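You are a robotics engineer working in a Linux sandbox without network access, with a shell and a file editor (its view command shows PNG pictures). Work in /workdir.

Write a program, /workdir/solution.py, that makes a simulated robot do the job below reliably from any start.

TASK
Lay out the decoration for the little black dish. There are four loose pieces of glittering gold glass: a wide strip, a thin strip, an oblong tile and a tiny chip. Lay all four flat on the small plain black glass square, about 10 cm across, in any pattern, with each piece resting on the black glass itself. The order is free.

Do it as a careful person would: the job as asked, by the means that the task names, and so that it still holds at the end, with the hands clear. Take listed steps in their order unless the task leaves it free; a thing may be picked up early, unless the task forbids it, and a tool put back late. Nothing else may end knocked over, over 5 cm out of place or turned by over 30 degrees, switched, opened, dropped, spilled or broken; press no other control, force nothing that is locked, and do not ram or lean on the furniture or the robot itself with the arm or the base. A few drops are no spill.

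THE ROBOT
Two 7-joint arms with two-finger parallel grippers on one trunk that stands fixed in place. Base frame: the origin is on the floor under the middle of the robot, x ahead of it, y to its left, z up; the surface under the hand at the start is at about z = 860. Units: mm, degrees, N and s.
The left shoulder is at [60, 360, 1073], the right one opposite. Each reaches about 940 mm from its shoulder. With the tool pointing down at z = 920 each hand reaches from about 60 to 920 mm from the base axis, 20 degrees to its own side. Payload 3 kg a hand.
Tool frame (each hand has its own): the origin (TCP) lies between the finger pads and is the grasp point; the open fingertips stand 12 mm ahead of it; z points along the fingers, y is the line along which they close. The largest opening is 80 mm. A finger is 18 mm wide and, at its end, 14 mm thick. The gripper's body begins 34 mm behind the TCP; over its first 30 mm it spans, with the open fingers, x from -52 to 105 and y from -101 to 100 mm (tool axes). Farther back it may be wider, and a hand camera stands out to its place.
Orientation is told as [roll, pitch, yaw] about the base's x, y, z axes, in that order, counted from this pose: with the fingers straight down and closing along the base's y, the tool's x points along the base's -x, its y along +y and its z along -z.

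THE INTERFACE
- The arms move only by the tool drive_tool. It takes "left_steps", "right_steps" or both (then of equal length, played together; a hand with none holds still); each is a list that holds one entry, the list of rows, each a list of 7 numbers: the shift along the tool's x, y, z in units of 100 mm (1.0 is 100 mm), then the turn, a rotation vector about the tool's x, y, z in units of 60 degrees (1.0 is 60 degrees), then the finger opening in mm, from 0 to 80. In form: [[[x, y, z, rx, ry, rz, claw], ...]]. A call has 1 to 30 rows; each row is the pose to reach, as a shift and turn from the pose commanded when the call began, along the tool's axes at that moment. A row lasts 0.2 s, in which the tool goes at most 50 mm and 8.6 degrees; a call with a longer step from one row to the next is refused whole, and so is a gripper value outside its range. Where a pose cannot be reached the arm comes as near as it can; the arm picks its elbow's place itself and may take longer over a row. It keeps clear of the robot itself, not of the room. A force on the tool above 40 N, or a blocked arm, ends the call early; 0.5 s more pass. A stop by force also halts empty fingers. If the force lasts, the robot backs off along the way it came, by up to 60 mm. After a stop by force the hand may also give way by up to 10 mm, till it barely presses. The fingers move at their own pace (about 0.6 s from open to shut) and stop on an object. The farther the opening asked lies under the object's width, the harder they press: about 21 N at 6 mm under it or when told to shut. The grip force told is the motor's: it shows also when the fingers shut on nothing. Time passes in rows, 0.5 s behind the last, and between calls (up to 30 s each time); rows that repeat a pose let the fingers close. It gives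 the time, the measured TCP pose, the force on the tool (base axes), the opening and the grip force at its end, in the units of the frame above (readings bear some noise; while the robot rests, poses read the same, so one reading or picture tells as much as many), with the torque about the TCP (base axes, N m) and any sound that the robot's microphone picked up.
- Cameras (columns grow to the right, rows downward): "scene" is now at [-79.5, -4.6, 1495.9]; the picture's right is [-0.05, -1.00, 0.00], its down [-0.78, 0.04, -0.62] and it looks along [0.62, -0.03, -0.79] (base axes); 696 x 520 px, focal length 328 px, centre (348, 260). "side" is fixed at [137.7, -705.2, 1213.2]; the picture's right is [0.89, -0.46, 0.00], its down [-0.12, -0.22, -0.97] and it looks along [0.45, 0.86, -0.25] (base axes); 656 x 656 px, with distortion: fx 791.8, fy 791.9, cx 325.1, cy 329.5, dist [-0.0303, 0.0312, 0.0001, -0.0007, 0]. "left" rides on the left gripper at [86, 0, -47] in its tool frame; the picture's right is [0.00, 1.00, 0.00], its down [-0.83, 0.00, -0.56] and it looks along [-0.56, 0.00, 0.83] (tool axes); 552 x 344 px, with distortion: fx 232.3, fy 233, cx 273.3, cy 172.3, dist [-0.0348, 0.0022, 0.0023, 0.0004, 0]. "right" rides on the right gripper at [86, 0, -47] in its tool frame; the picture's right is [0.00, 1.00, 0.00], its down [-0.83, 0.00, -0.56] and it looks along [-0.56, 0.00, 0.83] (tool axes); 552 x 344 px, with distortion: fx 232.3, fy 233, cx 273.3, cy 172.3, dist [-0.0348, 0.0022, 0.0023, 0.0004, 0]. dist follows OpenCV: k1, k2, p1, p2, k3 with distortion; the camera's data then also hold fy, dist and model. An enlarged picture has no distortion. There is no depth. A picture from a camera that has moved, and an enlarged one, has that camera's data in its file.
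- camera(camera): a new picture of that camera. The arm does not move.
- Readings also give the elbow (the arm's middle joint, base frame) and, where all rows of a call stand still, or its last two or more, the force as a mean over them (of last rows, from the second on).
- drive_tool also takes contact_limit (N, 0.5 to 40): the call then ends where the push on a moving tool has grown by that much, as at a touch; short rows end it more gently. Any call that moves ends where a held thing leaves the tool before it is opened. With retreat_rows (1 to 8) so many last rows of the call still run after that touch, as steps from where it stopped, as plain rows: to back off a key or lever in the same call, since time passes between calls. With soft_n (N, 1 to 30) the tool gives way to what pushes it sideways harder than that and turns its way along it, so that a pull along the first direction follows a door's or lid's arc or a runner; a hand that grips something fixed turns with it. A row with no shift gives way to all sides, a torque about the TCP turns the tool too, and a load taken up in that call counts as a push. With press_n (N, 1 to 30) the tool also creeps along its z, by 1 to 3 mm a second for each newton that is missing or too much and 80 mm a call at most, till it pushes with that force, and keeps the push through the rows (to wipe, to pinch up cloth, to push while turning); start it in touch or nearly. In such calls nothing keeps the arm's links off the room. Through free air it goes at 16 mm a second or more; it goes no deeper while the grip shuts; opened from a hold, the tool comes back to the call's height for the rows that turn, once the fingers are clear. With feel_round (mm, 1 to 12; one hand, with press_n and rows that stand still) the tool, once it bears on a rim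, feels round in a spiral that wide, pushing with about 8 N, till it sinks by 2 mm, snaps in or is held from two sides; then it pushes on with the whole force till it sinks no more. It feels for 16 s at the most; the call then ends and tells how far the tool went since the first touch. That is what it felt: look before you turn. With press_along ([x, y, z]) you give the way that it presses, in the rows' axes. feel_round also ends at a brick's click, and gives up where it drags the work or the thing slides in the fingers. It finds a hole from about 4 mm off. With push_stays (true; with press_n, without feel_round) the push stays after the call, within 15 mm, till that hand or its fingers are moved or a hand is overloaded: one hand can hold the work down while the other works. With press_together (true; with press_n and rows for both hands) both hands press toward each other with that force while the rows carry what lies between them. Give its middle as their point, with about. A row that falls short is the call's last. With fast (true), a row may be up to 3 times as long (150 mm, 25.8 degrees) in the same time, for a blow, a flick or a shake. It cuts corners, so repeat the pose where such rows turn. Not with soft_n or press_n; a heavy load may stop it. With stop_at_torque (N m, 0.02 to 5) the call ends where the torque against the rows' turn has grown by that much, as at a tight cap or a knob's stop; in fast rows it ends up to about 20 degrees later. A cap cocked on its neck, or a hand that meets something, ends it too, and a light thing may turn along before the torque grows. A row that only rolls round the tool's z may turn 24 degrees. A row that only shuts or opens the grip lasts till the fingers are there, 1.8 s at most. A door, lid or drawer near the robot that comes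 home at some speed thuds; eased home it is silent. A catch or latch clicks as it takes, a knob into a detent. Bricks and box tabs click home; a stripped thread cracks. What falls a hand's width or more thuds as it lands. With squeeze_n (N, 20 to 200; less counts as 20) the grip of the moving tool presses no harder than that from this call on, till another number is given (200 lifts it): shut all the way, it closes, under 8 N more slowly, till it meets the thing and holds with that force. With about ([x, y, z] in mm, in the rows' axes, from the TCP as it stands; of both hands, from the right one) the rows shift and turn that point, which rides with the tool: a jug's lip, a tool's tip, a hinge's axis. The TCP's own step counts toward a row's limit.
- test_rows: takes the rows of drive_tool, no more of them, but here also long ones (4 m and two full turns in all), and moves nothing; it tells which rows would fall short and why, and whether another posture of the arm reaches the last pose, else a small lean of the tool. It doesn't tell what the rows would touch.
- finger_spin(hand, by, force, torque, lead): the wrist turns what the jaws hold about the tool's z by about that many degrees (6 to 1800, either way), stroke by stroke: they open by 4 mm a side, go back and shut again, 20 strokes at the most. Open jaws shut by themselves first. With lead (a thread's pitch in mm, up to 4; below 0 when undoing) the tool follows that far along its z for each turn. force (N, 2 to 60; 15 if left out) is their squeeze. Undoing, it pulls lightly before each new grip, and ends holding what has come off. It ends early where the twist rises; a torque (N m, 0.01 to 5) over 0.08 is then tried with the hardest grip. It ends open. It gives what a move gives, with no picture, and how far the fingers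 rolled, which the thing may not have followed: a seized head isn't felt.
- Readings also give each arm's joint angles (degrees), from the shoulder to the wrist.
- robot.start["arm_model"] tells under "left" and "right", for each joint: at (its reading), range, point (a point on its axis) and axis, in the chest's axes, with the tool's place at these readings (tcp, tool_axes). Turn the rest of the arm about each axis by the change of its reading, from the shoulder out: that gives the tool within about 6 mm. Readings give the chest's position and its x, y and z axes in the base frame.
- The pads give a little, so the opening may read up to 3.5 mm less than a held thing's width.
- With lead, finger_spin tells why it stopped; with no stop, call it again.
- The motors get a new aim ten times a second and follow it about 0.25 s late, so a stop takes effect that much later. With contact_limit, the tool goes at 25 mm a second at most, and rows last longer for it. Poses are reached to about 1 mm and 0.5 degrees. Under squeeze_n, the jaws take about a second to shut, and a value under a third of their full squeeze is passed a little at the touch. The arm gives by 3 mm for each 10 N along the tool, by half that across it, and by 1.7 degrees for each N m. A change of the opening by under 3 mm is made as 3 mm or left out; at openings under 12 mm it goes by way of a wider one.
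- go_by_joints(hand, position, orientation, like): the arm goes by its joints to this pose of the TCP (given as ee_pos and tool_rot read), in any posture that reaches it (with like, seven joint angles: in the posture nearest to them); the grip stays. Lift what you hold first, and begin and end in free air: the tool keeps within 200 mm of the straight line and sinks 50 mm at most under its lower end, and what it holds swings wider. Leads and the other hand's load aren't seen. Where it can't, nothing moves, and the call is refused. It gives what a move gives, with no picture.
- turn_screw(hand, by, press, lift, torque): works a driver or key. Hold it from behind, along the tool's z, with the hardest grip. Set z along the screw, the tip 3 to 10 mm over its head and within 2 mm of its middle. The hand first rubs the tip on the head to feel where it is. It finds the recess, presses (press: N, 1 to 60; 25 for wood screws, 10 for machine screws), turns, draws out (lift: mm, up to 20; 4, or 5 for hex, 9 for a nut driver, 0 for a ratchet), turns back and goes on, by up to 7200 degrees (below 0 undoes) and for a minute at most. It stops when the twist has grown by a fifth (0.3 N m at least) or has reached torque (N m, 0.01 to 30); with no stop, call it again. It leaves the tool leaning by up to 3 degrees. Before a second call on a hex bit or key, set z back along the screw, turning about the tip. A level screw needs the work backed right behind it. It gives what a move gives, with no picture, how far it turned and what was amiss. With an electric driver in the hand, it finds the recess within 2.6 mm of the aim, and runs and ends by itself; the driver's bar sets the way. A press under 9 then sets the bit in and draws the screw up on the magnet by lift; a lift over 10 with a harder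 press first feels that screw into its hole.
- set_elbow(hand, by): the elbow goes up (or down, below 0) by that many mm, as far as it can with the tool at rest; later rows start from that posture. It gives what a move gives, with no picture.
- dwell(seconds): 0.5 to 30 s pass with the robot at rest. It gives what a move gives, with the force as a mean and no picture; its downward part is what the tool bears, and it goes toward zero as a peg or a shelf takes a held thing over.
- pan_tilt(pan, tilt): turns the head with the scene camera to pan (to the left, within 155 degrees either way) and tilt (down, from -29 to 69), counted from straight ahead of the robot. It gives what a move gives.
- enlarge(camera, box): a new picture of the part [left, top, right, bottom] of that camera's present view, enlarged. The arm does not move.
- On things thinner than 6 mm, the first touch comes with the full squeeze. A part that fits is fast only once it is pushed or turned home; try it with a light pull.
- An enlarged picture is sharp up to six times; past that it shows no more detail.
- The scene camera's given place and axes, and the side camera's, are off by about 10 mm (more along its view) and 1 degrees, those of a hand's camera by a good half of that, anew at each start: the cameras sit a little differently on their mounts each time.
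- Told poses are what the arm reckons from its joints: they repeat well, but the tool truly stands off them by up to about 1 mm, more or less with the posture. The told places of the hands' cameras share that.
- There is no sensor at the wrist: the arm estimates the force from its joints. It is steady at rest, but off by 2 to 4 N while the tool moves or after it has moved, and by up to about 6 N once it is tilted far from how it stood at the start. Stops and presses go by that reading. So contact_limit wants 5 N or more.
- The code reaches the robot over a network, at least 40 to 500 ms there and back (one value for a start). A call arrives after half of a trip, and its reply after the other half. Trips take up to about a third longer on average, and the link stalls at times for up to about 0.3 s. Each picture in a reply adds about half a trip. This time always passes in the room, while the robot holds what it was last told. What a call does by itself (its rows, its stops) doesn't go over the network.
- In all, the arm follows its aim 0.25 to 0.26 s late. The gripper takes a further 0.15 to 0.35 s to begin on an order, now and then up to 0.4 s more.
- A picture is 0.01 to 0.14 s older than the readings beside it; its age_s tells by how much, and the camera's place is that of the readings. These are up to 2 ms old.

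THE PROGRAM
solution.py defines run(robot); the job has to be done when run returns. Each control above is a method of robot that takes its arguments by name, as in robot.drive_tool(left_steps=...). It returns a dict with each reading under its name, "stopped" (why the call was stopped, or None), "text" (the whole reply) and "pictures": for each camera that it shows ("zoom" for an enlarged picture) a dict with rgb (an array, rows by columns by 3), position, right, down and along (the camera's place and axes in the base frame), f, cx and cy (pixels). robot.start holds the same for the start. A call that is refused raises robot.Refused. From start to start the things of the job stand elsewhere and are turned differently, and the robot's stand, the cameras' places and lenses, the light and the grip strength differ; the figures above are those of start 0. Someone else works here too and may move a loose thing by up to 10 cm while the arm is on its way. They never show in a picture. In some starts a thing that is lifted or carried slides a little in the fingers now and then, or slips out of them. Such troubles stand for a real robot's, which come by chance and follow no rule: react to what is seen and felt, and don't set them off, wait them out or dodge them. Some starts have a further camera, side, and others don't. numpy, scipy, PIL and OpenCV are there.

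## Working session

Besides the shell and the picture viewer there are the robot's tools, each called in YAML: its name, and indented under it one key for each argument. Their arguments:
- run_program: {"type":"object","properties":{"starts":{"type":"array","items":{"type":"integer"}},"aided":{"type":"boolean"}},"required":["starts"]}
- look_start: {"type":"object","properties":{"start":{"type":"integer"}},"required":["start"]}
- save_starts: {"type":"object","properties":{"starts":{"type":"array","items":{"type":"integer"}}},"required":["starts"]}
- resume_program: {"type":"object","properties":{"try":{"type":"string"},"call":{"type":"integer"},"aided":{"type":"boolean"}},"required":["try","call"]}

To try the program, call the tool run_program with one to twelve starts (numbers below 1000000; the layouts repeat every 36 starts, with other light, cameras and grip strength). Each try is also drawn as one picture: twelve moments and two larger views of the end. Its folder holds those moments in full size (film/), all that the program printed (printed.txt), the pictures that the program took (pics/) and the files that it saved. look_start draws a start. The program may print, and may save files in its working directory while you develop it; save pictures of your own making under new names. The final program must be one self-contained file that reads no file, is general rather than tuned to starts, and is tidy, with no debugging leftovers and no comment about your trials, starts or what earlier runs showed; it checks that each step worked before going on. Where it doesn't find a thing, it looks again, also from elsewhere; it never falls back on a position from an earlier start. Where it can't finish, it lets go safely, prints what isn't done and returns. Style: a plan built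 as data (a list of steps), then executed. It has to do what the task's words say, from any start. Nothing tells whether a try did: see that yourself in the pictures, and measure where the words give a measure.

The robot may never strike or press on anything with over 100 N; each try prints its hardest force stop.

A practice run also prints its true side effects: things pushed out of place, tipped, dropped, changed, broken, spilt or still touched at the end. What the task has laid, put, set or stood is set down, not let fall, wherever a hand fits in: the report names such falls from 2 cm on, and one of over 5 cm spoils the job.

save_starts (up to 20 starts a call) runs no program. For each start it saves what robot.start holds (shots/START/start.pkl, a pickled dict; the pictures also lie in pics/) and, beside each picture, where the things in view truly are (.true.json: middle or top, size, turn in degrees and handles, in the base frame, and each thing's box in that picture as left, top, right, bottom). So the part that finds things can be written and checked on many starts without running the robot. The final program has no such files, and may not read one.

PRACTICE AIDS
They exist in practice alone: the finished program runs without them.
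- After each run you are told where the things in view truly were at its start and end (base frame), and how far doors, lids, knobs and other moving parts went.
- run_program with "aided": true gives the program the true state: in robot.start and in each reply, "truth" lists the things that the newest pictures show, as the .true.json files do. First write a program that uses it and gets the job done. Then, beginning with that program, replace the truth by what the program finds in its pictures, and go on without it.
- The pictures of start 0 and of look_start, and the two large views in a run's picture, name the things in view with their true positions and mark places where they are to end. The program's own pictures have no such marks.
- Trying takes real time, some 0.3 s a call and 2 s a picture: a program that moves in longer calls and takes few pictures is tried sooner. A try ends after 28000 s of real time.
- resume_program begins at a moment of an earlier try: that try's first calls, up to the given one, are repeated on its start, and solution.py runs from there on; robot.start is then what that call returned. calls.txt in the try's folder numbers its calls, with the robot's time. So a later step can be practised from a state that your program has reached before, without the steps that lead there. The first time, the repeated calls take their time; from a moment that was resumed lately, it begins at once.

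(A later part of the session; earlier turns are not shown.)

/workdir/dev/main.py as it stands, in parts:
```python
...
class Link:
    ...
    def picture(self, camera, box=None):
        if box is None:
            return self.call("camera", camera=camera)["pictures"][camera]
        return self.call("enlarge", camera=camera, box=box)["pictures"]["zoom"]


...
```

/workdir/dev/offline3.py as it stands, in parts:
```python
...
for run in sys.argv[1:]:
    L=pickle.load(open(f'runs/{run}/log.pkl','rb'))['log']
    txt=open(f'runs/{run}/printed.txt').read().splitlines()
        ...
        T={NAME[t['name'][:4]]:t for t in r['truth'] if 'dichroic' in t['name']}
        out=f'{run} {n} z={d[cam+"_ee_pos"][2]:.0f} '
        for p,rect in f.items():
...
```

run_program:
  starts: [4,9,17,28,29,35]
  aided: true

```text
start 4: the program ran to its end; ended at 342 s after 188 calls; force stops 0; side effects: none; picture: runs/006_start4/film.png
truly, at the start (base frame, mm): wide dichroic glass strip middle [553.0, -149.0, 864.0], turned -29.0 degrees; black glass square middle [326.0, 248.0, 861.0], turned -80.0 degrees; thin dichroic glass strip middle [625.0, -35.0, 864.0], turned 45.0 degrees; dichroic glass tile middle [613.0, -13.0, 864.0], turned -123.0 degrees; small dichroic glass chip middle [613.0, -33.0, 864.0], turned 166.0 degrees; big black glass sheet middle [614.0, -157.0, 861.0], turned -90.0 degrees; big white glass sheet middle [726.0, -279.0, 864.0], turned -90.0 degrees; clear glass strip middle [600.0, 445.0, 869.0], turned -87.0 degrees; gridded cutting board middle [620.0, 445.0, 864.0], turned -90.0 degrees; white glass square middle [535.0, -485.0, 861.0], turned -88.0 degrees; turquoise frit jar lid middle [800.0, -475.0, 965.0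], turned -152.0 degrees; narrow glue brush middle [875.0, -149.0, 864.0], turned -92.0 degrees; glass scoring wheel middle [814.0, 370.0, 868.0], turned -82.0 degrees; long clear glass sheet middle [809.0, 57.0, 864.0], turned 53.0 degrees; turquoise frit jar middle [800.0, -475.0, 915.0], turned -152.0 degrees
truly, at the end (base frame, mm): wide dichroic glass strip middle [373.0, 269.0, 864.0], turned 10.0 degrees; black glass square middle [367.0, 298.0, 861.0], turned -80.0 degrees; thin dichroic glass strip middle [362.0, 331.0, 864.0], turned 10.0 degrees; dichroic glass tile middle [346.0, 297.0, 864.0], turned -79.0 degrees; small dichroic glass chip middle [388.0, 307.0, 864.0], turned -81.0 degrees; clear glass square middle [535.0, -605.0, 861.0], turned -93.0 degrees; measuring jug middle [545.0, 765.0, 932.0], turned -90.0 degrees; white glass square middle [535.0, -485.0, 861.0], turned -88.0 degrees; clear glass strip middle [600.0, 445.0, 869.0], turned -87.0 degrees; gridded cutting board middle [620.0, 445.0, 864.0], turned -90.0 degrees; fused white glass blank middle [522.0, -855.0, 863.0], turned -92.0 degrees; grinder switch middle [685.0, 760.0, 899.0], turned to -13.0 degrees (shut -13.0, open 13.0); teaspoon middle [705.0, -540.0, 867.0], turned -87.0 degrees
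truly, parts that move: grinder switch turns from -13 (shut) to 13 (open) degrees: -13 at the start, -13 to -13 on the way, -13 at the end; running pliers handle turns from 0 (shut) to 13 (open) degrees: 13 at the start, 13 to 13 on the way, 13 at the end
setback (lay the wide strip): the views of the square do not agree
setback (lay the wide strip): the wide strip is not to be seen
done: lay the wide strip
done: lay the thin strip
done: lay the oblong tile
done: lay the tiny chip
done: take the hands away
all four pieces lie flat on the black square
calls 188

start 9: the program ran to its end; ended at 178 s after 117 calls; force stops 0; side effects: none; picture: runs/006_start9/film.png
truly, at the start (base frame, mm): wide dichroic glass strip middle [676.0, -101.0, 864.0], turned -150.0 degrees; black glass square middle [465.0, -17.0, 861.0], turned 139.0 degrees; thin dichroic glass strip middle [775.0, 15.0, 864.0], turned 45.0 degrees; dichroic glass tile middle [763.0, 37.0, 864.0], turned -123.0 degrees; small dichroic glass chip middle [763.0, 17.0, 864.0], turned 166.0 degrees; big black glass sheet middle [764.0, -107.0, 861.0], turned -90.0 degrees; white glass square middle [685.0, -435.0, 861.0], turned -88.0 degrees; big white glass sheet middle [876.0, -229.0, 864.0], turned -90.0 degrees; clear glass strip middle [750.0, 495.0, 869.0], turned -87.0 degrees; gridded cutting board middle [770.0, 495.0, 864.0], turned -90.0 degrees; turquoise frit jar lid middle [950.0, -425.0, 965.0], turned -152.0 degrees; clear glass square middle [685.0, -555.0, 861.0], turned -93.0 degrees; turquoise frit jar middle [950.0, -425.0, 915.0], turned -152.0 degrees; teaspoon middle [855.0, -490.0, 867.0], turned -87.0 degrees
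truly, at the end (base frame, mm): wide dichroic glass strip middle [486.0, -36.0, 864.0], turned -131.0 degrees; black glass square middle [465.0, -17.0, 861.0], turned 139.0 degrees; thin dichroic glass strip middle [443.0, 4.0, 864.0], turned -132.0 degrees; dichroic glass tile middle [449.0, -30.0, 864.0], turned 139.0 degrees; small dichroic glass chip middle [479.0, 1.0, 864.0], turned 137.0 degrees; clear glass square middle [685.0, -555.0, 861.0], turned -93.0 degrees; white glass square middle [685.0, -435.0, 861.0], turned -88.0 degrees
done: lay the wide strip
done: lay the thin strip
done: lay the oblong tile
done: lay the tiny chip
done: take the hands away
all four pieces lie flat on the black square
calls 117

start 17: the program ran to its end; ended at 182 s after 107 calls; force stops 0; side effects: none; picture: runs/006_start17/film.png
truly, at the start (base frame, mm): wide dichroic glass strip middle [566.0, -145.0, 864.0], turned -51.0 degrees; black glass square middle [393.0, 292.0, 861.0], turned -134.0 degrees; thin dichroic glass strip middle [625.0, -35.0, 864.0], turned 45.0 degrees; dichroic glass tile middle [613.0, -13.0, 864.0], turned -123.0 degrees; small dichroic glass chip middle [613.0, -33.0, 864.0], turned 166.0 degrees; clear glass strip middle [600.0, 445.0, 869.0], turned -87.0 degrees; gridded cutting board middle [620.0, 445.0, 864.0], turned -90.0 degrees; big black glass sheet middle [614.0, -157.0, 861.0], turned -90.0 degrees; glass scoring wheel middle [814.0, 370.0, 868.0], turned -82.0 degrees; big white glass sheet middle [726.0, -279.0, 864.0], turned -90.0 degrees; white glass square middle [535.0, -485.0, 861.0], turned -88.0 degrees; marker pen middle [865.0, 330.0, 869.0], turned -78.0 degrees; turquoise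 frit jar lid middle [800.0, -475.0, 965.0], turned -152.0 degrees; long clear glass sheet middle [809.0, 57.0, 864.0], turned 53.0 degrees; turquoise frit jar middle [800.0, -475.0, 915.0], turned -152.0 degrees; vanilla frit jar lid middle [785.0, -580.0, 945.0], turned -85.0 degrees
truly, at the end (base frame, mm): wide dichroic glass strip middle [414.0, 271.0, 864.0], turned 46.0 degrees; black glass square middle [393.0, 292.0, 861.0], turned -134.0 degrees; thin dichroic glass strip middle [370.0, 314.0, 864.0], turned 46.0 degrees; dichroic glass tile middle [378.0, 277.0, 864.0], turned -42.0 degrees; small dichroic glass chip middle [408.0, 310.0, 864.0], turned -45.0 degrees; clear glass square middle [535.0, -605.0, 861.0], turned -93.0 degrees; white glass square middle [535.0, -485.0, 861.0], turned -88.0 degrees; measuring jug middle [545.0, 765.0, 932.0], turned -90.0 degrees; clear glass strip middle [600.0, 445.0, 869.0], turned -87.0 degrees; gridded cutting board middle [620.0, 445.0, 864.0], turned -90.0 degrees; fused white glass blank middle [522.0, -855.0, 863.0], turned -92.0 degrees; glass grinder plug middle [520.0, 944.0, 938.0], turned 0.0 degrees; teaspoon middle [705.0, -540.0, 867.0], turned -87.0 degrees; grinder switch middle [685.0, 760.0, 899.0], turned to -13.0 degrees (shut -13.0, open 13.0); frit cup middle [715.0, -685.0, 888.0], turned -90.0 degrees
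truly, parts that move: grinder switch turns from -13 (shut) to 13 (open) degrees: -13 at the start, -13 to -13 on the way, -13 at the end
done: lay the wide strip
done: lay the thin strip
done: lay the oblong tile
done: lay the tiny chip
done: take the hands away
all four pieces lie flat on the black square
calls 107

start 28: the program ran to its end; ended at 197 s after 107 calls; force stops 0; side effects: none; picture: runs/006_start28/film.png
truly, at the start (base frame, mm): wide dichroic glass strip middle [739.0, -274.0, 864.0], turned 153.0 degrees; black glass square middle [547.0, 226.0, 861.0], turned 66.0 degrees; thin dichroic glass strip middle [775.0, -85.0, 864.0], turned 45.0 degrees; dichroic glass tile middle [763.0, -63.0, 864.0], turned -123.0 degrees; small dichroic glass chip middle [763.0, -83.0, 864.0], turned 166.0 degrees; clear glass strip middle [750.0, 395.0, 869.0], turned -87.0 degrees; big black glass sheet middle [764.0, -207.0, 861.0], turned -90.0 degrees; gridded cutting board middle [770.0, 395.0, 864.0], turned -90.0 degrees; white glass square middle [685.0, -535.0, 861.0], turned -88.0 degrees
truly, at the end (base frame, mm): wide dichroic glass strip middle [575.0, 215.0, 864.0], turned -113.0 degrees; black glass square middle [547.0, 226.0, 861.0], turned 66.0 degrees; thin dichroic glass strip middle [516.0, 239.0, 864.0], turned 66.0 degrees; dichroic glass tile middle [536.0, 209.0, 864.0], turned 157.0 degrees; small dichroic glass chip middle [556.0, 248.0, 864.0], turned 155.0 degrees; measuring jug middle [695.0, 715.0, 932.0], turned -90.0 degrees; white glass square middle [685.0, -535.0, 861.0], turned -88.0 degrees; clear glass square middle [685.0, -655.0, 861.0], turned -93.0 degrees
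done: lay the wide strip
done: lay the thin strip
done: lay the oblong tile
done: lay the tiny chip
done: take the hands away
all four pieces lie flat on the black square
calls 107

start 29: the program ran to its end; ended at 245 s after 127 calls; force stops 0; side effects: none; picture: runs/006_start29/film.png
truly, at the start (base frame, mm): wide dichroic glass strip middle [466.0, -169.0, 863.0], turned -54.0 degrees; black glass square middle [540.0, 87.0, 861.0], turned 0.0 degrees; thin dichroic glass strip middle [625.0, -135.0, 864.0], turned 45.0 degrees; dichroic glass tile middle [613.0, -113.0, 864.0], turned -123.0 degrees; small dichroic glass chip middle [613.0, -133.0, 864.0], turned 166.0 degrees; big black glass sheet middle [614.0, -257.0, 861.0], turned -90.0 degrees; clear glass strip middle [600.0, 345.0, 869.0], turned -87.0 degrees; gridded cutting board middle [620.0, 345.0, 864.0], turned -90.0 degrees; big white glass sheet middle [726.0, -379.0, 864.0], turned -90.0 degrees; glass scoring wheel middle [814.0, 270.0, 868.0], turned -82.0 degrees; white glass square middle [535.0, -585.0, 861.0], turned -88.0 degrees; turquoise frit jar lid middle [800.0, -575.0, 965.0], turned -152.0 degrees; narrow glue brush middle [875.0, -249.0, 864.0], turned -92.0 degrees; long clear glass sheet middle [809.0, -43.0, 864.0], turned 53.0 degrees; marker pen middle [865.0, 230.0, 869.0], turned -78.0 degrees; turquoise frit jar middle [800.0, -575.0, 915.0], turned -152.0 degrees
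truly, at the end (base frame, mm): wide dichroic glass strip middle [493.0, 32.0, 864.0], turned -1.0 degrees; black glass square middle [494.0, 62.0, 861.0], turned -1.0 degrees; thin dichroic glass strip middle [495.0, 94.0, 864.0], turned -2.0 degrees; dichroic glass tile middle [472.0, 65.0, 864.0], turned -91.0 degrees; small dichroic glass chip middle [516.0, 60.0, 864.0], turned -92.0 degrees; measuring jug middle [545.0, 665.0, 932.0], turned -90.0 degrees; white glass square middle [535.0, -585.0, 861.0], turned -88.0 degrees; clear glass square middle [535.0, -705.0, 861.0], turned -93.0 degrees; glass grinder plug middle [520.0, 844.0, 938.0], turned 0.0 degrees; grinder switch middle [685.0, 660.0, 899.0], turned to -13.0 degrees (shut -13.0, open 13.0); glass grinder cord middle [597.0, 811.0, 869.0]; clear glass strip middle [600.0, 345.0, 869.0], turned -87.0 degrees; gridded cutting board middle [620.0, 345.0, 864.0], turned -90.0 degrees
truly, parts that move: grinder switch turns from -13 (shut) to 13 (open) degrees: -13 at the start, -13 to -13 on the way, -13 at the end
setback (lay the wide strip): the views of the square do not agree
done: lay the wide strip
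done: lay the thin strip
done: lay the oblong tile
done: lay the tiny chip
done: take the hands away
all four pieces lie flat on the black square
calls 127

start 35: the program ran to its end; ended at 273 s after 159 calls; force stops 0; side effects: none; picture: runs/006_start35/film.png
truly, at the start (base frame, mm): wide dichroic glass strip middle [825.0, -172.0, 863.0], turned -170.0 degrees; black glass square middle [327.0, -149.0, 861.0], turned 3.0 degrees; thin dichroic glass strip middle [675.0, -85.0, 864.0], turned 45.0 degrees; dichroic glass tile middle [663.0, -63.0, 864.0], turned -123.0 degrees; small dichroic glass chip middle [663.0, -83.0, 864.0], turned 166.0 degrees; white glass square middle [585.0, -535.0, 861.0], turned -88.0 degrees; big black glass sheet middle [664.0, -207.0, 861.0], turned -90.0 degrees; big white glass sheet middle [776.0, -329.0, 864.0], turned -90.0 degrees; turquoise frit jar lid middle [850.0, -525.0, 965.0], turned -152.0 degrees; clear glass square middle [585.0, -655.0, 861.0], turned -93.0 degrees; turquoise frit jar middle [850.0, -525.0, 915.0], turned -152.0 degrees; teaspoon middle [755.0, -590.0, 867.0], turned -87.0 degrees; clear glass strip middle [650.0, 395.0, 869.0], turned -87.0 degrees; vanilla frit jar lid middle [835.0, -630.0, 945.0], turned -85.0 degrees; gridded cutting board middle [670.0, 395.0, 864.0], turned -90.0 degrees; vanilla frit jar middle [835.0, -630.0, 905.0], turned -85.0 degrees
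truly, at the end (base frame, mm): wide dichroic glass strip middle [330.0, -179.0, 864.0], turned -177.0 degrees; black glass square middle [327.0, -149.0, 861.0], turned 3.0 degrees; thin dichroic glass strip middle [326.0, -117.0, 864.0], turned 3.0 degrees; dichroic glass tile middle [307.0, -145.0, 864.0], turned -85.0 degrees; small dichroic glass chip middle [348.0, -146.0, 864.0], turned 91.0 degrees; measuring jug middle [595.0, 715.0, 932.0], turned -90.0 degrees; white glass square middle [585.0, -535.0, 861.0], turned -88.0 degrees; clear glass square middle [585.0, -655.0, 861.0], turned -93.0 degrees; glass grinder plug middle [570.0, 894.0, 938.0], turned 0.0 degrees; clear glass strip middle [650.0, 395.0, 869.0], turned -87.0 degrees
setback (lay the wide strip): the black square does not show clearly from the hand
done: lay the wide strip
done: lay the thin strip
done: lay the oblong tile
done: lay the tiny chip
done: take the hands away
all four pieces lie flat on the black square
calls 159
```

```bash
cd /workdir && sed -n 10,175p runs/006_start4/trace.txt | cut -c1-170 | grep -v "F=.*  | $" | head -130
```

```text
  3 pan_tilt {'pan': 0.0, 'tilt': 46.0}
  4 camera {'camera': 'scene'}
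  5 pan_tilt {'pan': 0.0, 'tilt': 46.0}
  6 camera {'camera': 'scene'}
    > gold_spots ([ 543.9  -127.69], [608.97  -2.19], [790.94 433.68])
  8 enlarge {'camera': 'right', 'box': [102, 0, 447, 237]}
    > gold_spots ([ 549.18 -148.1 ], [617.52 -16.68])
  10 enlarge {'camera': 'right', 'box': [138, 0, 387, 222]}
    > measure_square R([321.8 245. ],8.2)
  12 enlarge {'camera': 'right', 'box': [88, 0, 399, 258]}
    > measure_square R([323.3 251.2],9.3)
      TRUTH black glass square ([367.0, 298.0, 861.0], -80.0, 0)
  14 enlarge {'camera': 'right', 'box': [44, 0, 457, 291]}
    > measure_square R([363.6 294.8],9.2)
  16 enlarge {'camera': 'right', 'box': [45, 0, 462, 290]}
    > measure_square R([362.3 294.5],11.8)
  19 enlarge {'camera': 'right', 'box': [111, 0, 450, 266]}
    > measure_square R([369.1 293.7],11.9)
    > solve_mount ([ 57.55 -28.42  42.57 -12.49 -12.02 -14.82], R([333.8 282.1],16.0), 5.59)
setback (lay the wide strip): the views of the square do not agree
  22 enlarge {'camera': 'right', 'box': [101, 4, 444, 240]}
    > gold_spots ([613.92 -23.93])
  24 enlarge {'camera': 'right', 'box': [138, 0, 380, 220]}
    > measure_square R([362.7 294.7],10.7)
  26 enlarge {'camera': 'right', 'box': [96, 2, 427, 248]}
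    > measure_square R([362.1 300.7],7.4)
  28 enlarge {'camera': 'right', 'box': [35, 0, 447, 283]}
    > measure_square R([363.9 293.9],6.8)
  31 enlarge {'camera': 'right', 'box': [93, 0, 426, 265]}
    > measure_square R([369.8 295.4],8.1)
    > solve_mount ([-1.57  6.34  7.84  1.03 -0.36 -0.39], R([366.9 298.4],9.8), 0.15)
  34 enlarge {'camera': 'right', 'box': [147, 4, 412, 208]}
    > find_pieces {oblong tile:R([613.2 -12.3],59.5), thin strip:R([626.  -34.2],45.2), tiny chip:R([613.1 -32.8],165.0)}
  37 enlarge {'camera': 'left', 'box': [102, 5, 446, 241]}
    > gold_spots ([812.42 383.3 ])
  39 enlarge {'camera': 'left', 'box': [146, 11, 377, 210]}
    > measure_square R([363.2 295.3],9.7)
  41 enlarge {'camera': 'left', 'box': [126, 0, 453, 250]}
    > measure_square R([363.5 301.8],9.8)
  43 enlarge {'camera': 'left', 'box': [35, 0, 489, 273]}
    > measure_square R([363.4 295.5],9.7)
  46 enlarge {'camera': 'left', 'box': [88, 0, 408, 261]}
    > measure_square R([369.3 293.4],9.8)
    > solve_mount ([ 2.21  3.26  2.27 -0.16  0.15  0.17], R([367.6 298.4],9.6), 0.10)
  49 enlarge {'camera': 'left', 'box': [141, 9, 399, 206]}
    > find_pieces {}
  51 pan_tilt {'pan': 10.0, 'tilt': 46.0}
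  52 camera {'camera': 'scene'}
    > gold_spots ([ 542.44 -127.8 ], [607.07  -2.44], [787.02 439.43])
  54 enlarge {'camera': 'right', 'box': [103, 0, 454, 242]}
    > gold_spots ([ 552.99 -149.45], [617.76 -23.02])
  56 enlarge {'camera': 'right', 'box': [146, 5, 411, 209]}
    > find_pieces {wide strip:R([ 556.9 -151.2],-29.1)}
  58 enlarge {'camera': 'right', 'box': [168, 4, 388, 185]}
    > find_pieces {}
  60 enlarge {'camera': 'scene', 'box': [306, 175, 480, 287]}
    > gold_spots ([ 543.43 -128.2 ], [605.17  -2.2 ])
  61 enlarge {'camera': 'scene', 'box': [425, 183, 617, 305]}
    > gold_spots ([ 543.24 -128.09], [ 897.56 -557.7 ], [ 935.75 -468.81])
  62 enlarge {'camera': 'scene', 'box': [197, 167, 375, 271]}
    > gold_spots ([977.53 287.66], [975.15 427.72], [898.4  538.27], [791.09 414.25], [808.   382.67])
  63 enlarge {'camera': 'scene', 'box': [262, 231, 501, 424]}
    > gold_spots ([ 543.21 -128.22], [605.33  -3.25])
  64 enlarge {'camera': 'scene', 'box': [425, 244, 696, 459]}
    > gold_spots ([ 543.22 -128.25])
  65 enlarge {'camera': 'scene', 'box': [119, 220, 363, 393]}
    > gold_spots ()
  67 enlarge {'camera': 'right', 'box': [100, 0, 455, 243]}
    > gold_spots ([ 552.56 -149.29], [615.07 -41.27])
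  69 enlarge {'camera': 'right', 'box': [147, 7, 410, 210]}
    > find_pieces {oblong tile:R([612.7 -12.7],59.1), thin strip:R([626.5 -33.5],45.2), tiny chip:R([612.8 -33.1],165.0)}
  71 enlarge {'camera': 'right', 'box': [102, 0, 453, 243]}
    > gold_spots ()
  73 enlarge {'camera': 'right', 'box': [98, 0, 455, 242]}
    > gold_spots ()
  76 enlarge {'camera': 'left', 'box': [92, 0, 443, 237]}
    > gold_spots ()
  79 enlarge {'camera': 'right', 'box': [100, 0, 454, 242]}
    > gold_spots ([ 538.22 -140.31])
  81 enlarge {'camera': 'right', 'box': [147, 6, 411, 209]}
    > find_pieces {wide strip:R([ 554.  -149.9],-29.0)}
  83 enlarge {'camera': 'right', 'box': [170, 6, 388, 185]}
    > find_pieces {}
  85 enlarge {'camera': 'right', 'box': [98, 0, 453, 241]}
    > gold_spots ([ 546.83 -145.05])
  87 enlarge {'camera': 'right', 'box': [103, 0, 456, 243]}
    > gold_spots ()
  89 enlarge {'camera': 'right', 'box': [100, 0, 453, 241]}
    > gold_spots ()
  92 enlarge {'camera': 'left', 'box': [93, 0, 443, 238]}
    > gold_spots ()
  94 enlarge {'camera': 'left', 'box': [94, 0, 442, 236]}
    > gold_spots ([641.73 -18.42])
  97 enlarge {'camera': 'right', 'box': [144, 6, 408, 209]}
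    > find_pieces {oblong tile:R([613.1 -11.2],49.9), thin strip:R([626.  -34.3],45.1)}
  99 enlarge {'camera': 'right', 'box': [103, 0, 457, 241]}
    > gold_spots ([618.91 -38.92])
  102 enlarge {'camera': 'left', 'box': [96, 0, 442, 237]}
    > gold_spots ([820.54 351.73])
  104 enlarge {'camera': 'left', 'box': [136, 10, 396, 207]}
    > find_pieces {}
  107 enlarge {'camera': 'right', 'box': [104, 0, 458, 243]}
    > gold_spots ([ 947.4  -532.38])
setback (lay the wide strip): the wide strip is not to be seen
  109 enlarge {'camera': 'right', 'box': [169, 4, 388, 184]}
    > find_pieces {wide strip:R([ 552.3 -149.5],-29.0)}
    > choose_grip G([ 552.3 -149.5],-29.0,span 10.0,open 20.0)
  111 enlarge {'camera': 'right', 'box': [186, 69, 370, 279]}
    > find_pieces {wide strip:R([ 552.6 -149. ],-29.0)}
```

```bash
cd /workdir && sed -n 1,110p runs/006_start35/trace.txt | cut -c1-170
```

```text
      TRUTH wide dichroic glass strip ([825.0, -172.0, 863.0], -170.0, 3)
      TRUTH black glass square ([327.0, -149.0, 861.0], 3.0, 0)
      TRUTH thin dichroic glass strip ([675.0, -85.0, 864.0], 45.0, 0)
      TRUTH dichroic glass tile ([663.0, -63.0, 864.0], -123.0, 0)
      TRUTH small dichroic glass chip ([663.0, -83.0, 864.0], 166.0, 0)
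      TRUTH big black glass sheet ([664.0, -207.0, 861.0], -90.0, 0)
      TRUTH big white glass sheet ([776.0, -329.0, 864.0], -90.0, 0)
  1 t=3.2 left [349.4, 580.3, 1129.9] [-0.1, -0.2, 36.9] op=80.0 F=[0.1, 0.6, -0.8]   | 
  2 t=5.5 right [350.0, -580.2, 1129.9] [0.2, 0.2, -37.2] op=80.0 F=[-0.2, 0.1, -1.0]   | 
  3 pan_tilt {'pan': 0.0, 'tilt': 46.0}
  4 camera {'camera': 'scene'}
  5 pan_tilt {'pan': 0.0, 'tilt': 46.0}
  6 camera {'camera': 'scene'}
    > gold_spots ([703.53 -85.48], [898.15 370.09])
  7 t=12.0 right [654.1, -107.6, 1058.7] [-0.1, 0.2, 23.0] op=80.0 F=[-0.8, 0.9, 1.0]   | 
      TRUTH long clear glass sheet ([859.0, 7.0, 864.0], 53.0, 1)
  8 enlarge {'camera': 'right', 'box': [102, 3, 449, 240]}
    > gold_spots ([670.86 -71.63], [ 817.62 -168.01])
  9 t=15.9 right [349.8, -580.0, 1129.0] [0.0, -0.3, -37.3] op=80.0 F=[0.0, -0.4, 0.5]   | 
  10 t=20.5 left [339.2, -164.4, 1002.2] [-0.3, 0.0, -61.8] op=80.0 F=[-0.3, -0.1, -0.3]   | 
  11 enlarge {'camera': 'left', 'box': [163, 0, 411, 222]}
    > measure_square R([ 334.  -147.9],-0.3)
  12 t=23.4 left [329.7, -152.3, 944.5] [-0.1, 0.3, -136.8] op=80.0 F=[-0.5, 0.9, -0.9]   | 
  13 enlarge {'camera': 'left', 'box': [105, 0, 445, 267]}
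    > measure_square R([ 322.8 -162.1],2.9)
  14 t=26.3 left [330.5, -176.2, 914.9] [-0.3, -0.1, -63.2] op=80.0 F=[-0.9, 0.1, 0.5]   | 
  15 enlarge {'camera': 'left', 'box': [107, 0, 513, 287]}
    > measure_square None
  16 t=28.0 left [330.4, -175.8, 1000.7] [0.0, 0.1, -63.3] op=80.0 F=[-1.4, 0.3, -0.6]   | 
  17 t=32.8 left [348.7, 579.4, 1127.7] [-0.5, -0.1, 37.0] op=80.0 F=[0.5, 0.9, -0.3]   | 
  18 pan_tilt {'pan': 0.0, 'tilt': 46.0}
  19 camera {'camera': 'scene'}
  20 t=38.7 left [350.6, -177.9, 999.3] [-0.2, 0.1, -61.4] op=80.0 F=[-0.4, 0.5, 0.3]   | 
  21 t=40.3 left [348.5, -177.4, 915.2] [0.2, 0.1, -61.9] op=80.0 F=[0.1, 0.5, 0.4]   | 
  22 enlarge {'camera': 'left', 'box': [103, 0, 508, 287]}
    > measure_square None
  23 t=42.0 left [348.9, -177.8, 999.7] [-0.2, 0.1, -61.8] op=80.0 F=[-0.7, -1.2, 0.1]   | 
  24 t=46.7 left [352.0, 580.5, 1128.7] [-0.2, 0.0, 37.0] op=80.0 F=[1.1, 0.4, -0.1]   | 
  25 pan_tilt {'pan': 0.0, 'tilt': 46.0}
  26 camera {'camera': 'scene'}
  27 t=52.7 left [348.0, -178.3, 1000.5] [-0.1, 0.0, -61.8] op=80.0 F=[0.4, 0.3, 0.1]   | 
  28 t=54.2 left [348.9, -178.5, 915.2] [-0.1, -0.1, -61.8] op=80.0 F=[-0.4, 0.2, 0.0]   | 
  29 enlarge {'camera': 'left', 'box': [104, 0, 512, 286]}
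    > measure_square None
  30 t=55.9 left [349.0, -178.0, 1000.6] [0.1, 0.2, -61.8] op=80.0 F=[0.3, 0.2, -0.6]   | 
  31 t=60.7 left [349.4, 580.6, 1127.9] [-0.3, 0.1, 37.2] op=80.0 F=[0.0, -0.2, 0.3]   | 
  32 pan_tilt {'pan': 0.0, 'tilt': 46.0}
  33 camera {'camera': 'scene'}
  34 t=66.7 left [348.1, -178.1, 1001.0] [0.1, -0.2, -61.9] op=80.0 F=[-1.0, 0.7, 0.3]   | 
  35 t=68.2 left [348.8, -178.3, 915.3] [0.1, 0.0, -61.8] op=80.0 F=[0.1, 0.6, 0.1]   | 
  36 enlarge {'camera': 'left', 'box': [97, 0, 507, 288]}
    > measure_square None
setback (lay the wide strip): the black square does not show clearly from the hand
  37 t=69.9 left [349.4, -178.5, 1000.1] [-0.4, 0.1, -61.9] op=80.0 F=[-0.2, 0.5, 1.3]   | 
  38 t=74.6 left [346.4, 579.8, 1131.1] [-0.2, 0.0, 37.1] op=80.0 F=[-0.2, 0.4, -0.4]   | 
  39 pan_tilt {'pan': 10.0, 'tilt': 46.0}
  40 camera {'camera': 'scene'}
  41 pan_tilt {'pan': 10.0, 'tilt': 46.0}
  42 camera {'camera': 'scene'}
    > gold_spots ([706.13 -85.54], [901.96 373.38])
  43 t=80.9 right [676.9, -131.9, 1062.0] [0.2, 0.0, 58.1] op=80.0 F=[0.5, 1.3, 2.2]   | 
  44 enlarge {'camera': 'right', 'box': [101, 3, 443, 238]}
    > gold_spots ([669.74 -70.75], [ 818.44 -168.12])
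  45 t=84.5 right [349.2, -579.7, 1127.9] [0.3, 0.0, -37.3] op=80.0 F=[-0.4, 0.7, -0.7]   | 
  46 t=89.1 left [348.0, -164.0, 997.5] [0.0, 0.2, -46.4] op=80.0 F=[0.1, 1.3, 0.1]   | 
  47 enlarge {'camera': 'left', 'box': [142, 0, 404, 227]}
    > measure_square R([ 333.1 -148.5],2.4)
  48 t=92.2 left [330.1, -153.8, 944.7] [0.0, 0.2, -121.6] op=80.0 F=[0.7, 0.5, -0.1]   | 
  49 enlarge {'camera': 'left', 'box': [92, 0, 428, 266]}
    > measure_square R([ 328.6 -156.9],-5.6)
  50 t=95.1 left [339.6, -169.1, 915.5] [-0.1, 0.0, -47.6] op=80.0 F=[-0.3, 0.8, 0.3]   | 
  51 enlarge {'camera': 'left', 'box': [59, 0, 478, 291]}
    > measure_square None
  52 t=96.7 left [339.2, -168.9, 1000.2] [-0.1, 0.0, -47.7] op=80.0 F=[0.2, 0.5, 0.7]   | 
  53 t=101.5 left [348.4, 580.7, 1129.6] [-0.3, 0.0, 37.1] op=80.0 F=[0.1, -0.1, 0.4]   | 
  54 pan_tilt {'pan': 10.0, 'tilt': 46.0}
  55 camera {'camera': 'scene'}
  56 t=107.5 left [356.3, -176.2, 998.4] [-0.2, 0.3, -46.3] op=80.0 F=[-0.6, 0.5, 0.3]   | 
  57 t=109.0 left [355.9, -175.0, 915.7] [0.2, 0.1, -46.6] op=80.0 F=[0.5, 0.3, 0.4]   | 
  58 enlarge {'camera': 'left', 'box': [70, 0, 488, 291]}
    > measure_square R([ 339.8 -153.1],2.8)
  59 t=110.3 left [355.7, -175.4, 945.3] [-0.1, -0.4, -46.7] op=80.0 F=[-0.6, -0.5, -0.1]   | 
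  60 t=113.2 left [344.8, -150.4, 944.9] [0.1, -0.2, 28.6] op=80.0 F=[-0.4, -0.7, 0.4]   | 
  61 enlarge {'camera': 'left', 'box': [131, 0, 458, 262]}
    > measure_square R([ 328.5 -140.9],-5.6)
    > solve_mount ([-4.18 -4.22  9.2   0.13 -0.51 -0.46], R([ 326.8 -149. ],3.4), 0.13)
  62 t=114.8 left [345.7, -150.0, 999.7] [0.1, 0.2, 28.6] op=80.0 F=[-0.9, 0.7, 0.5]   | 
  63 t=117.3 left [670.7, -69.1, 1000.2] [0.1, 0.0, 4.9] op=80.0 F=[-0.2, 0.0, -1.0]   | 
  64 enlarge {'camera': 'left', 'box': [145, 14, 417, 215]}
    > find_pieces {oblong tile:R([663.6 -62.6],58.7), thin strip:R([676.8 -84.2],44.9), tiny chip:R([664.1 -83.3],171.0)}
  65 t=122.8 left [349.2, 579.8, 1128.3] [-0.4, -0.1, 37.2] op=80.0 F=[0.5, 0.6, 0.6]   | 
  66 t=126.2 right [326.7, -149.1, 999.8] [0.0, 0.2, 53.4] op=80.0 F=[0.3, -0.7, 1.1]   | 
  67 enlarge {'camera': 'right', 'box': [141, 0, 400, 226]}
    > measure_square R([ 328.8 -147.1],0.0)
  68 t=129.2 right [334.4, -149.2, 944.7] [0.2, -0.1, -21.9] op=80.0 F=[-0.4, -0.8, 1.3]   | 
  69 enlarge {'camera': 'right', 'box': [87, 0, 409, 260]}
    > measure_square R([ 325.9 -152.8],3.1)
  70 t=132.1 right [334.9, -140.6, 914.7] [0.2, 0.1, 53.1] op=80.0 F=[1.0, 1.4, 1.3]   | 
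  71 enlarge {'camera': 'right', 'box': [54, 0, 474, 292]}
    > measure_square R([ 331.5 -144.4],3.4)
  72 t=133.4 right [335.1, -140.8, 945.6] [-0.2, -0.2, 53.0] op=80.0 F=[1.0, 0.2, 0.4]   | 
  73 t=136.3 right [327.6, -139.6, 944.5] [0.1, 0.4, 128.4] op=80.0 F=[0.1, 0.6, 0.8]   | 
  74 enlarge {'camera': 'right', 'box': [116, 0, 454, 266]}
    > measure_square R([ 323.1 -152.1],3.4)
    > solve_mount ([  0.32  -1.06 -12.07  -0.08  -0.32  -0.1 ], R([ 327.4 -149.4],3.3), 0.10)
  75 t=137.9 right [328.2, -140.5, 1000.4] [-0.1, -0.1, 128.8] op=80.0 F=[-0.5, 1.2, 0.4]   | 
  76 t=141.0 right [796.5, -175.3, 997.2] [0.1, 0.1, 54.0] op=80.0 F=[-0.4, -1.0, 2.6]   | 
  77 enlarge {'camera': 'right', 'box': [143, 59, 371, 222]}
    > find_pieces {wide strip:R([ 824.2 -173.1],9.2)}
  78 t=142.3 right [795.8, -170.7, 1000.6] [0.1, 0.0, 53.9] op=80.0 F=[-0.4, -2.0, 0.7]   | 
```

```bash
cd /workdir && cat > dev/show.py <<'E'
import sys,pickle,cv2,numpy as np
# show.py OUT run:n,n,n run:n ...
ims=[]
for a in sys.argv[2:]:
    run,ns=a.split(':'); L=pickle.load(open(f'runs/{run}/log.pkl','rb'))['log']
    for n in map(int,ns.split(',')):
        im=cv2.resize(list(L[n-1][2]['pictures'].values())[0]['rgb'],(552,347)).copy()
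        cv2.putText(im,f'{run} {n}',(3,14),0,.5,(255,0,0),1); ims.append(im)
while len(ims)%3: ims.append(ims[0]*0)
cv2.imwrite(sys.argv[1],np.vstack([np.hstack(ims[i:i+3]) for i in range(0,len(ims),3)])[:,:,::-1])
E
python3 dev/show.py view/a.png 006_start4:22,56,58,81,83,109 006_start35:15,22,51
```

```text
(no output)
```

View /workdir/view/a.png

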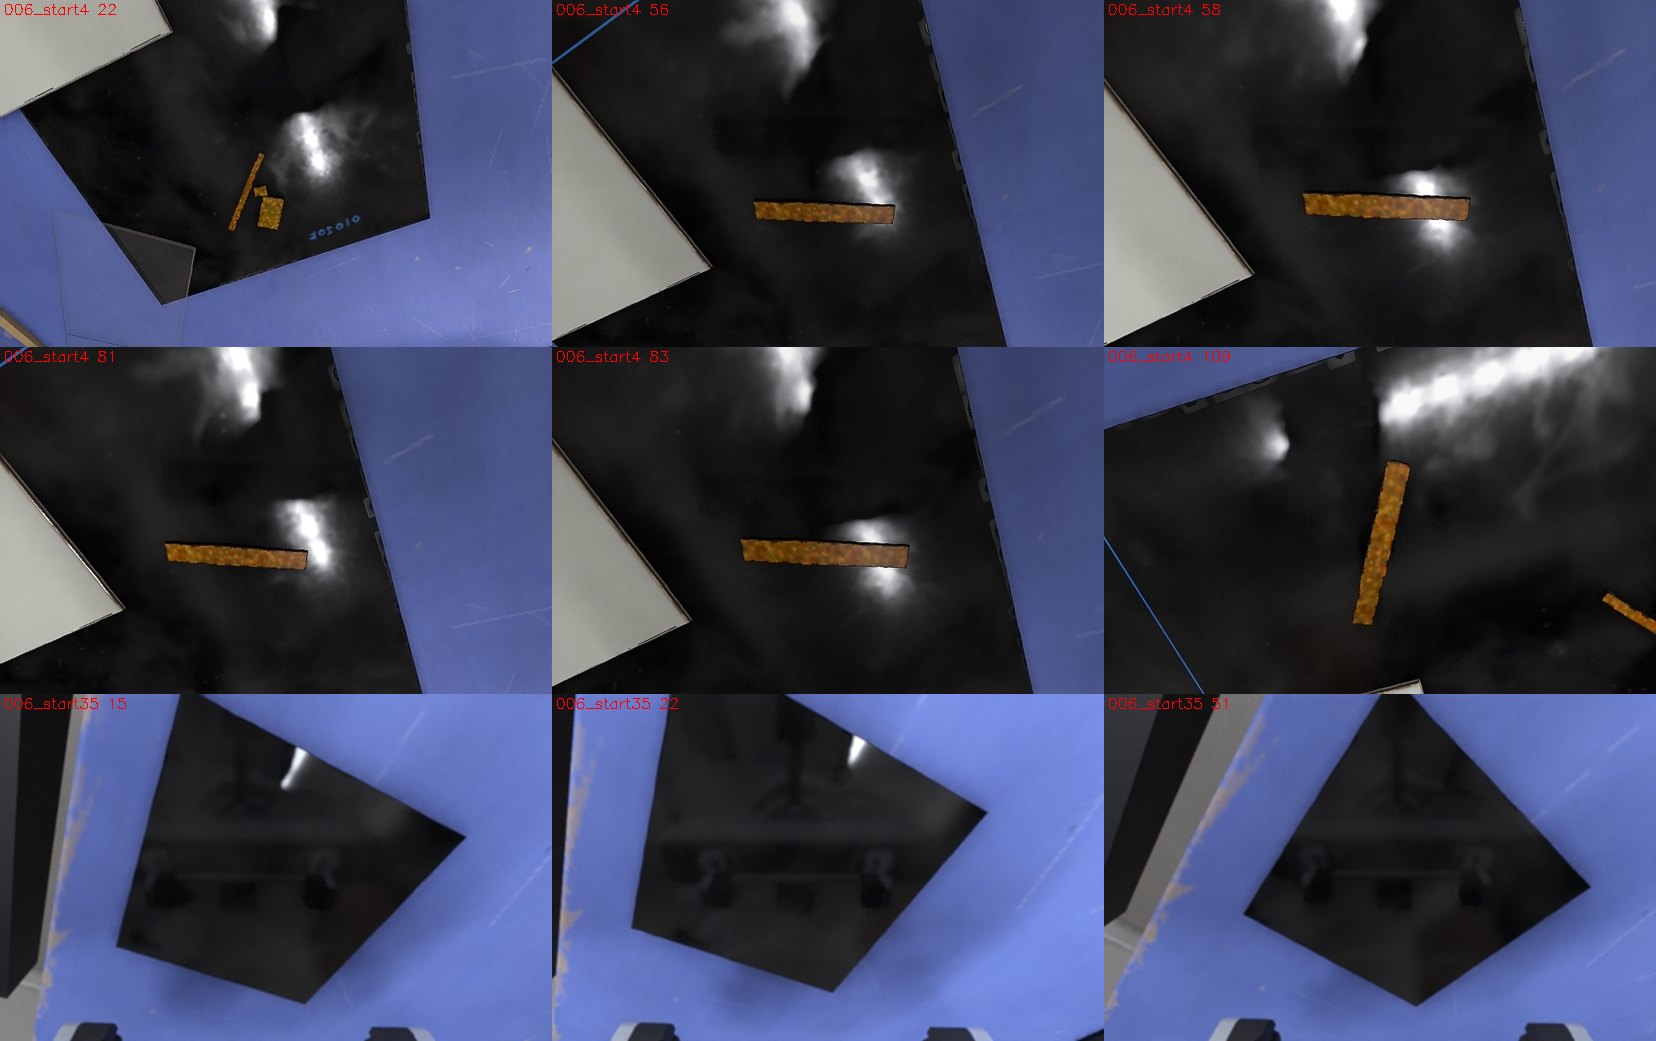

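```bash
cd /workdir && python3 - <<'E'
import pickle,cv2,numpy as np
L=pickle.load(open('runs/006_start4/log.pkl','rb'))['log']
im=L[57][2]['pictures']['zoom']['rgb']; im=cv2.blur(im,(5,5))
for x in range(205,370,12): print(x, im[int(203+(x-205)*6/160),x])
print('white',im[200,40],'glare',im[180,320],im[240,335],im[250,350])
for run,n in (('005_start9',71),('006_start28',8)):
    L=pickle.load(open(f'runs/{run}/log.pkl','rb'))['log']
    im=L[n-1][2]['pictures']['zoom']['rgb'].astype(int)
    m=im.min(-1)>140; print(run,np.percentile(im[m],[10,50,90],axis=0))
E
python3 - <<'E'
# colour of the white sheet, bench and gold in all saved starts
import pickle,json,glob,numpy as np
for s in range(0,36):
    st=pickle.load(open(f'/workdir/shots/{s}/start.pkl','rb'))
    out=f'{s:2d}'
    for cam in ('scene','left','right'):
        im=st['pictures'][cam]['rgb'].astype(float); m=(im.min(-1)>130)&(im[...,2]<1.1*im[...,0])
        w=(im[...,0]-im[...,2])/np.maximum(im[...,0],1)
        out+=f'  {cam} {np.median(im[m],axis=0).astype(int) if m.any() else None} sat90={np.percentile(w[m],90) if m.any() else 0:.2f}'
    print(out)
E
```

```text
205 [109  68  11]
217 [105  56   3]
229 [138  92  24]
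241 [114  73   9]
253 [128  85  26]
265 [125  80  25]
277 [127  76  33]
289 [127  86  47]
301 [132  93  57]
313 [131  88  64]
325 [159 118  76]
337 [129  97  68]
349 [130  94  60]
361 [121  84  50]
white [168 168 160] glare [229 231 235] [168 169 174] [82 83 86]
005_start9 [[184. 166. 148.]
 [228. 201. 178.]
 [246. 217. 193.]]
006_start28 [[183. 185. 176.]
 [198. 201. 189.]
 [226. 225. 218.]]
 0  scene [162 167 167] sat90=0.02  left [164 169 162] sat90=0.04  right [163 169 163] sat90=0.01
 1  scene [164 156 152] sat90=0.13  left [209 195 176] sat90=0.18  right [172 168 156] sat90=0.11
 2  scene [178 173 172] sat90=0.09  left [183 179 171] sat90=0.10  right [150 150 149] sat90=0.03
 3  scene [162 162 161] sat90=0.03  left [181 182 173] sat90=0.06  right [182 165 154] sat90=0.17
 4  scene [171 165 163] sat90=0.11  left [169 167 161] sat90=0.08  right [160 159 154] sat90=0.06
 5  scene [199 194 184] sat90=0.15  left [200 195 179] sat90=0.14  right [181 185 174] sat90=0.05
 6  scene [172 172 176] sat90=0.06  left [201 205 203] sat90=0.02  right [211 221 218] sat90=-0.02
 7  scene [169 161 157] sat90=0.12  left [166 162 156] sat90=0.08  right [167 169 162] sat90=0.06
 8  scene [198 196 200] sat90=0.04  left [181 180 174] sat90=0.08  right [181 183 185] sat90=0.01
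 9  scene [174 173 171] sat90=0.11  left [241 209 183] sat90=0.25  right [153 149 143] sat90=0.15
10  scene [194 182 174] sat90=0.14  left [172 160 146] sat90=0.17  right [170 168 156] sat90=0.10
11  scene [151 153 153] sat90=0.08  left [184 180 167] sat90=0.13  right [164 167 163] sat90=0.02
12  scene [184 182 181] sat90=0.10  left [191 177 157] sat90=0.19  right [168 161 148] sat90=0.13
13  scene [206 204 198] sat90=0.09  left [231 220 203] sat90=0.15  right [178 178 170] sat90=0.07
14  scene [155 155 155] sat90=0.09  left [189 179 161] sat90=0.17  right [175 177 167] sat90=0.06
15  scene [167 161 161] sat90=0.12  left [184 177 165] sat90=0.13  right [201 191 183] sat90=0.10
16  scene [178 169 161] sat90=0.15  left [154 145 134] sat90=0.16  right [172 168 158] sat90=0.09
17  scene [160 162 162] sat90=0.04  left [158 152 141] sat90=0.13  right [170 171 165] sat90=0.04
18  scene [194 188 183] sat90=0.11  left [220 216 202] sat90=0.10  right [170 170 163] sat90=0.06
19  scene [173 173 173] sat90=0.03  left [177 169 159] sat90=0.13  right [180 176 166] sat90=0.09
20  scene [182 161 148] sat90=0.22  left [182 169 153] sat90=0.18  right [161 151 136] sat90=0.17
21  scene [169 161 159] sat90=0.11  left [160 154 144] sat90=0.11  right [142 147 142] sat90=0.02
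22  scene [195 187 186] sat90=0.09  left [198 192 183] sat90=0.10  right [187 191 190] sat90=0.00
23  scene [164 163 157] sat90=0.10  left [172 170 150] sat90=0.14  right [163 152 134] sat90=0.19
24  scene [186 180 172] sat90=0.10  left [196 188 171] sat90=0.16  right [163 160 154] sat90=0.08
25  scene [176 173 169] sat90=0.06  left [168 161 150] sat90=0.15  right [166 169 164] sat90=0.04
26  scene [174 166 167] sat90=0.11  left [183 178 169] sat90=0.10  right [201 199 196] sat90=0.04
27  scene [169 160 152] sat90=0.14  left [190 177 160] sat90=0.19  right [159 159 147] sat90=0.09
28  scene [163 167 165] sat90=0.04  left [189 189 176] sat90=0.09  right [174 175 165] sat90=0.09
29  scene [185 178 170] sat90=0.14  left [172 163 148] sat90=0.15  right [185 168 153] sat90=0.19
30  scene [170 180 183] sat90=-0.00  left [195 184 171] sat90=0.14  right [176 170 159] sat90=0.13
31  scene [168 162 164] sat90=0.11  left [190 185 182] sat90=0.07  right [153 152 156] sat90=0.01
32  scene [167 161 166] sat90=0.04  left [157 155 154] sat90=0.07  right [160 162 163] sat90=0.00
33  scene [166 162 154] sat90=0.11  left [174 175 162] sat90=0.10  right [184 176 164] sat90=0.12
34  scene [178 168 157] sat90=0.19  left [191 178 161] sat90=0.21  right [144 145 137] sat90=0.06
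35  scene [192 187 187] sat90=0.10  left [210 207 200] sat90=0.06  right [200 216 217] sat90=-0.05
```

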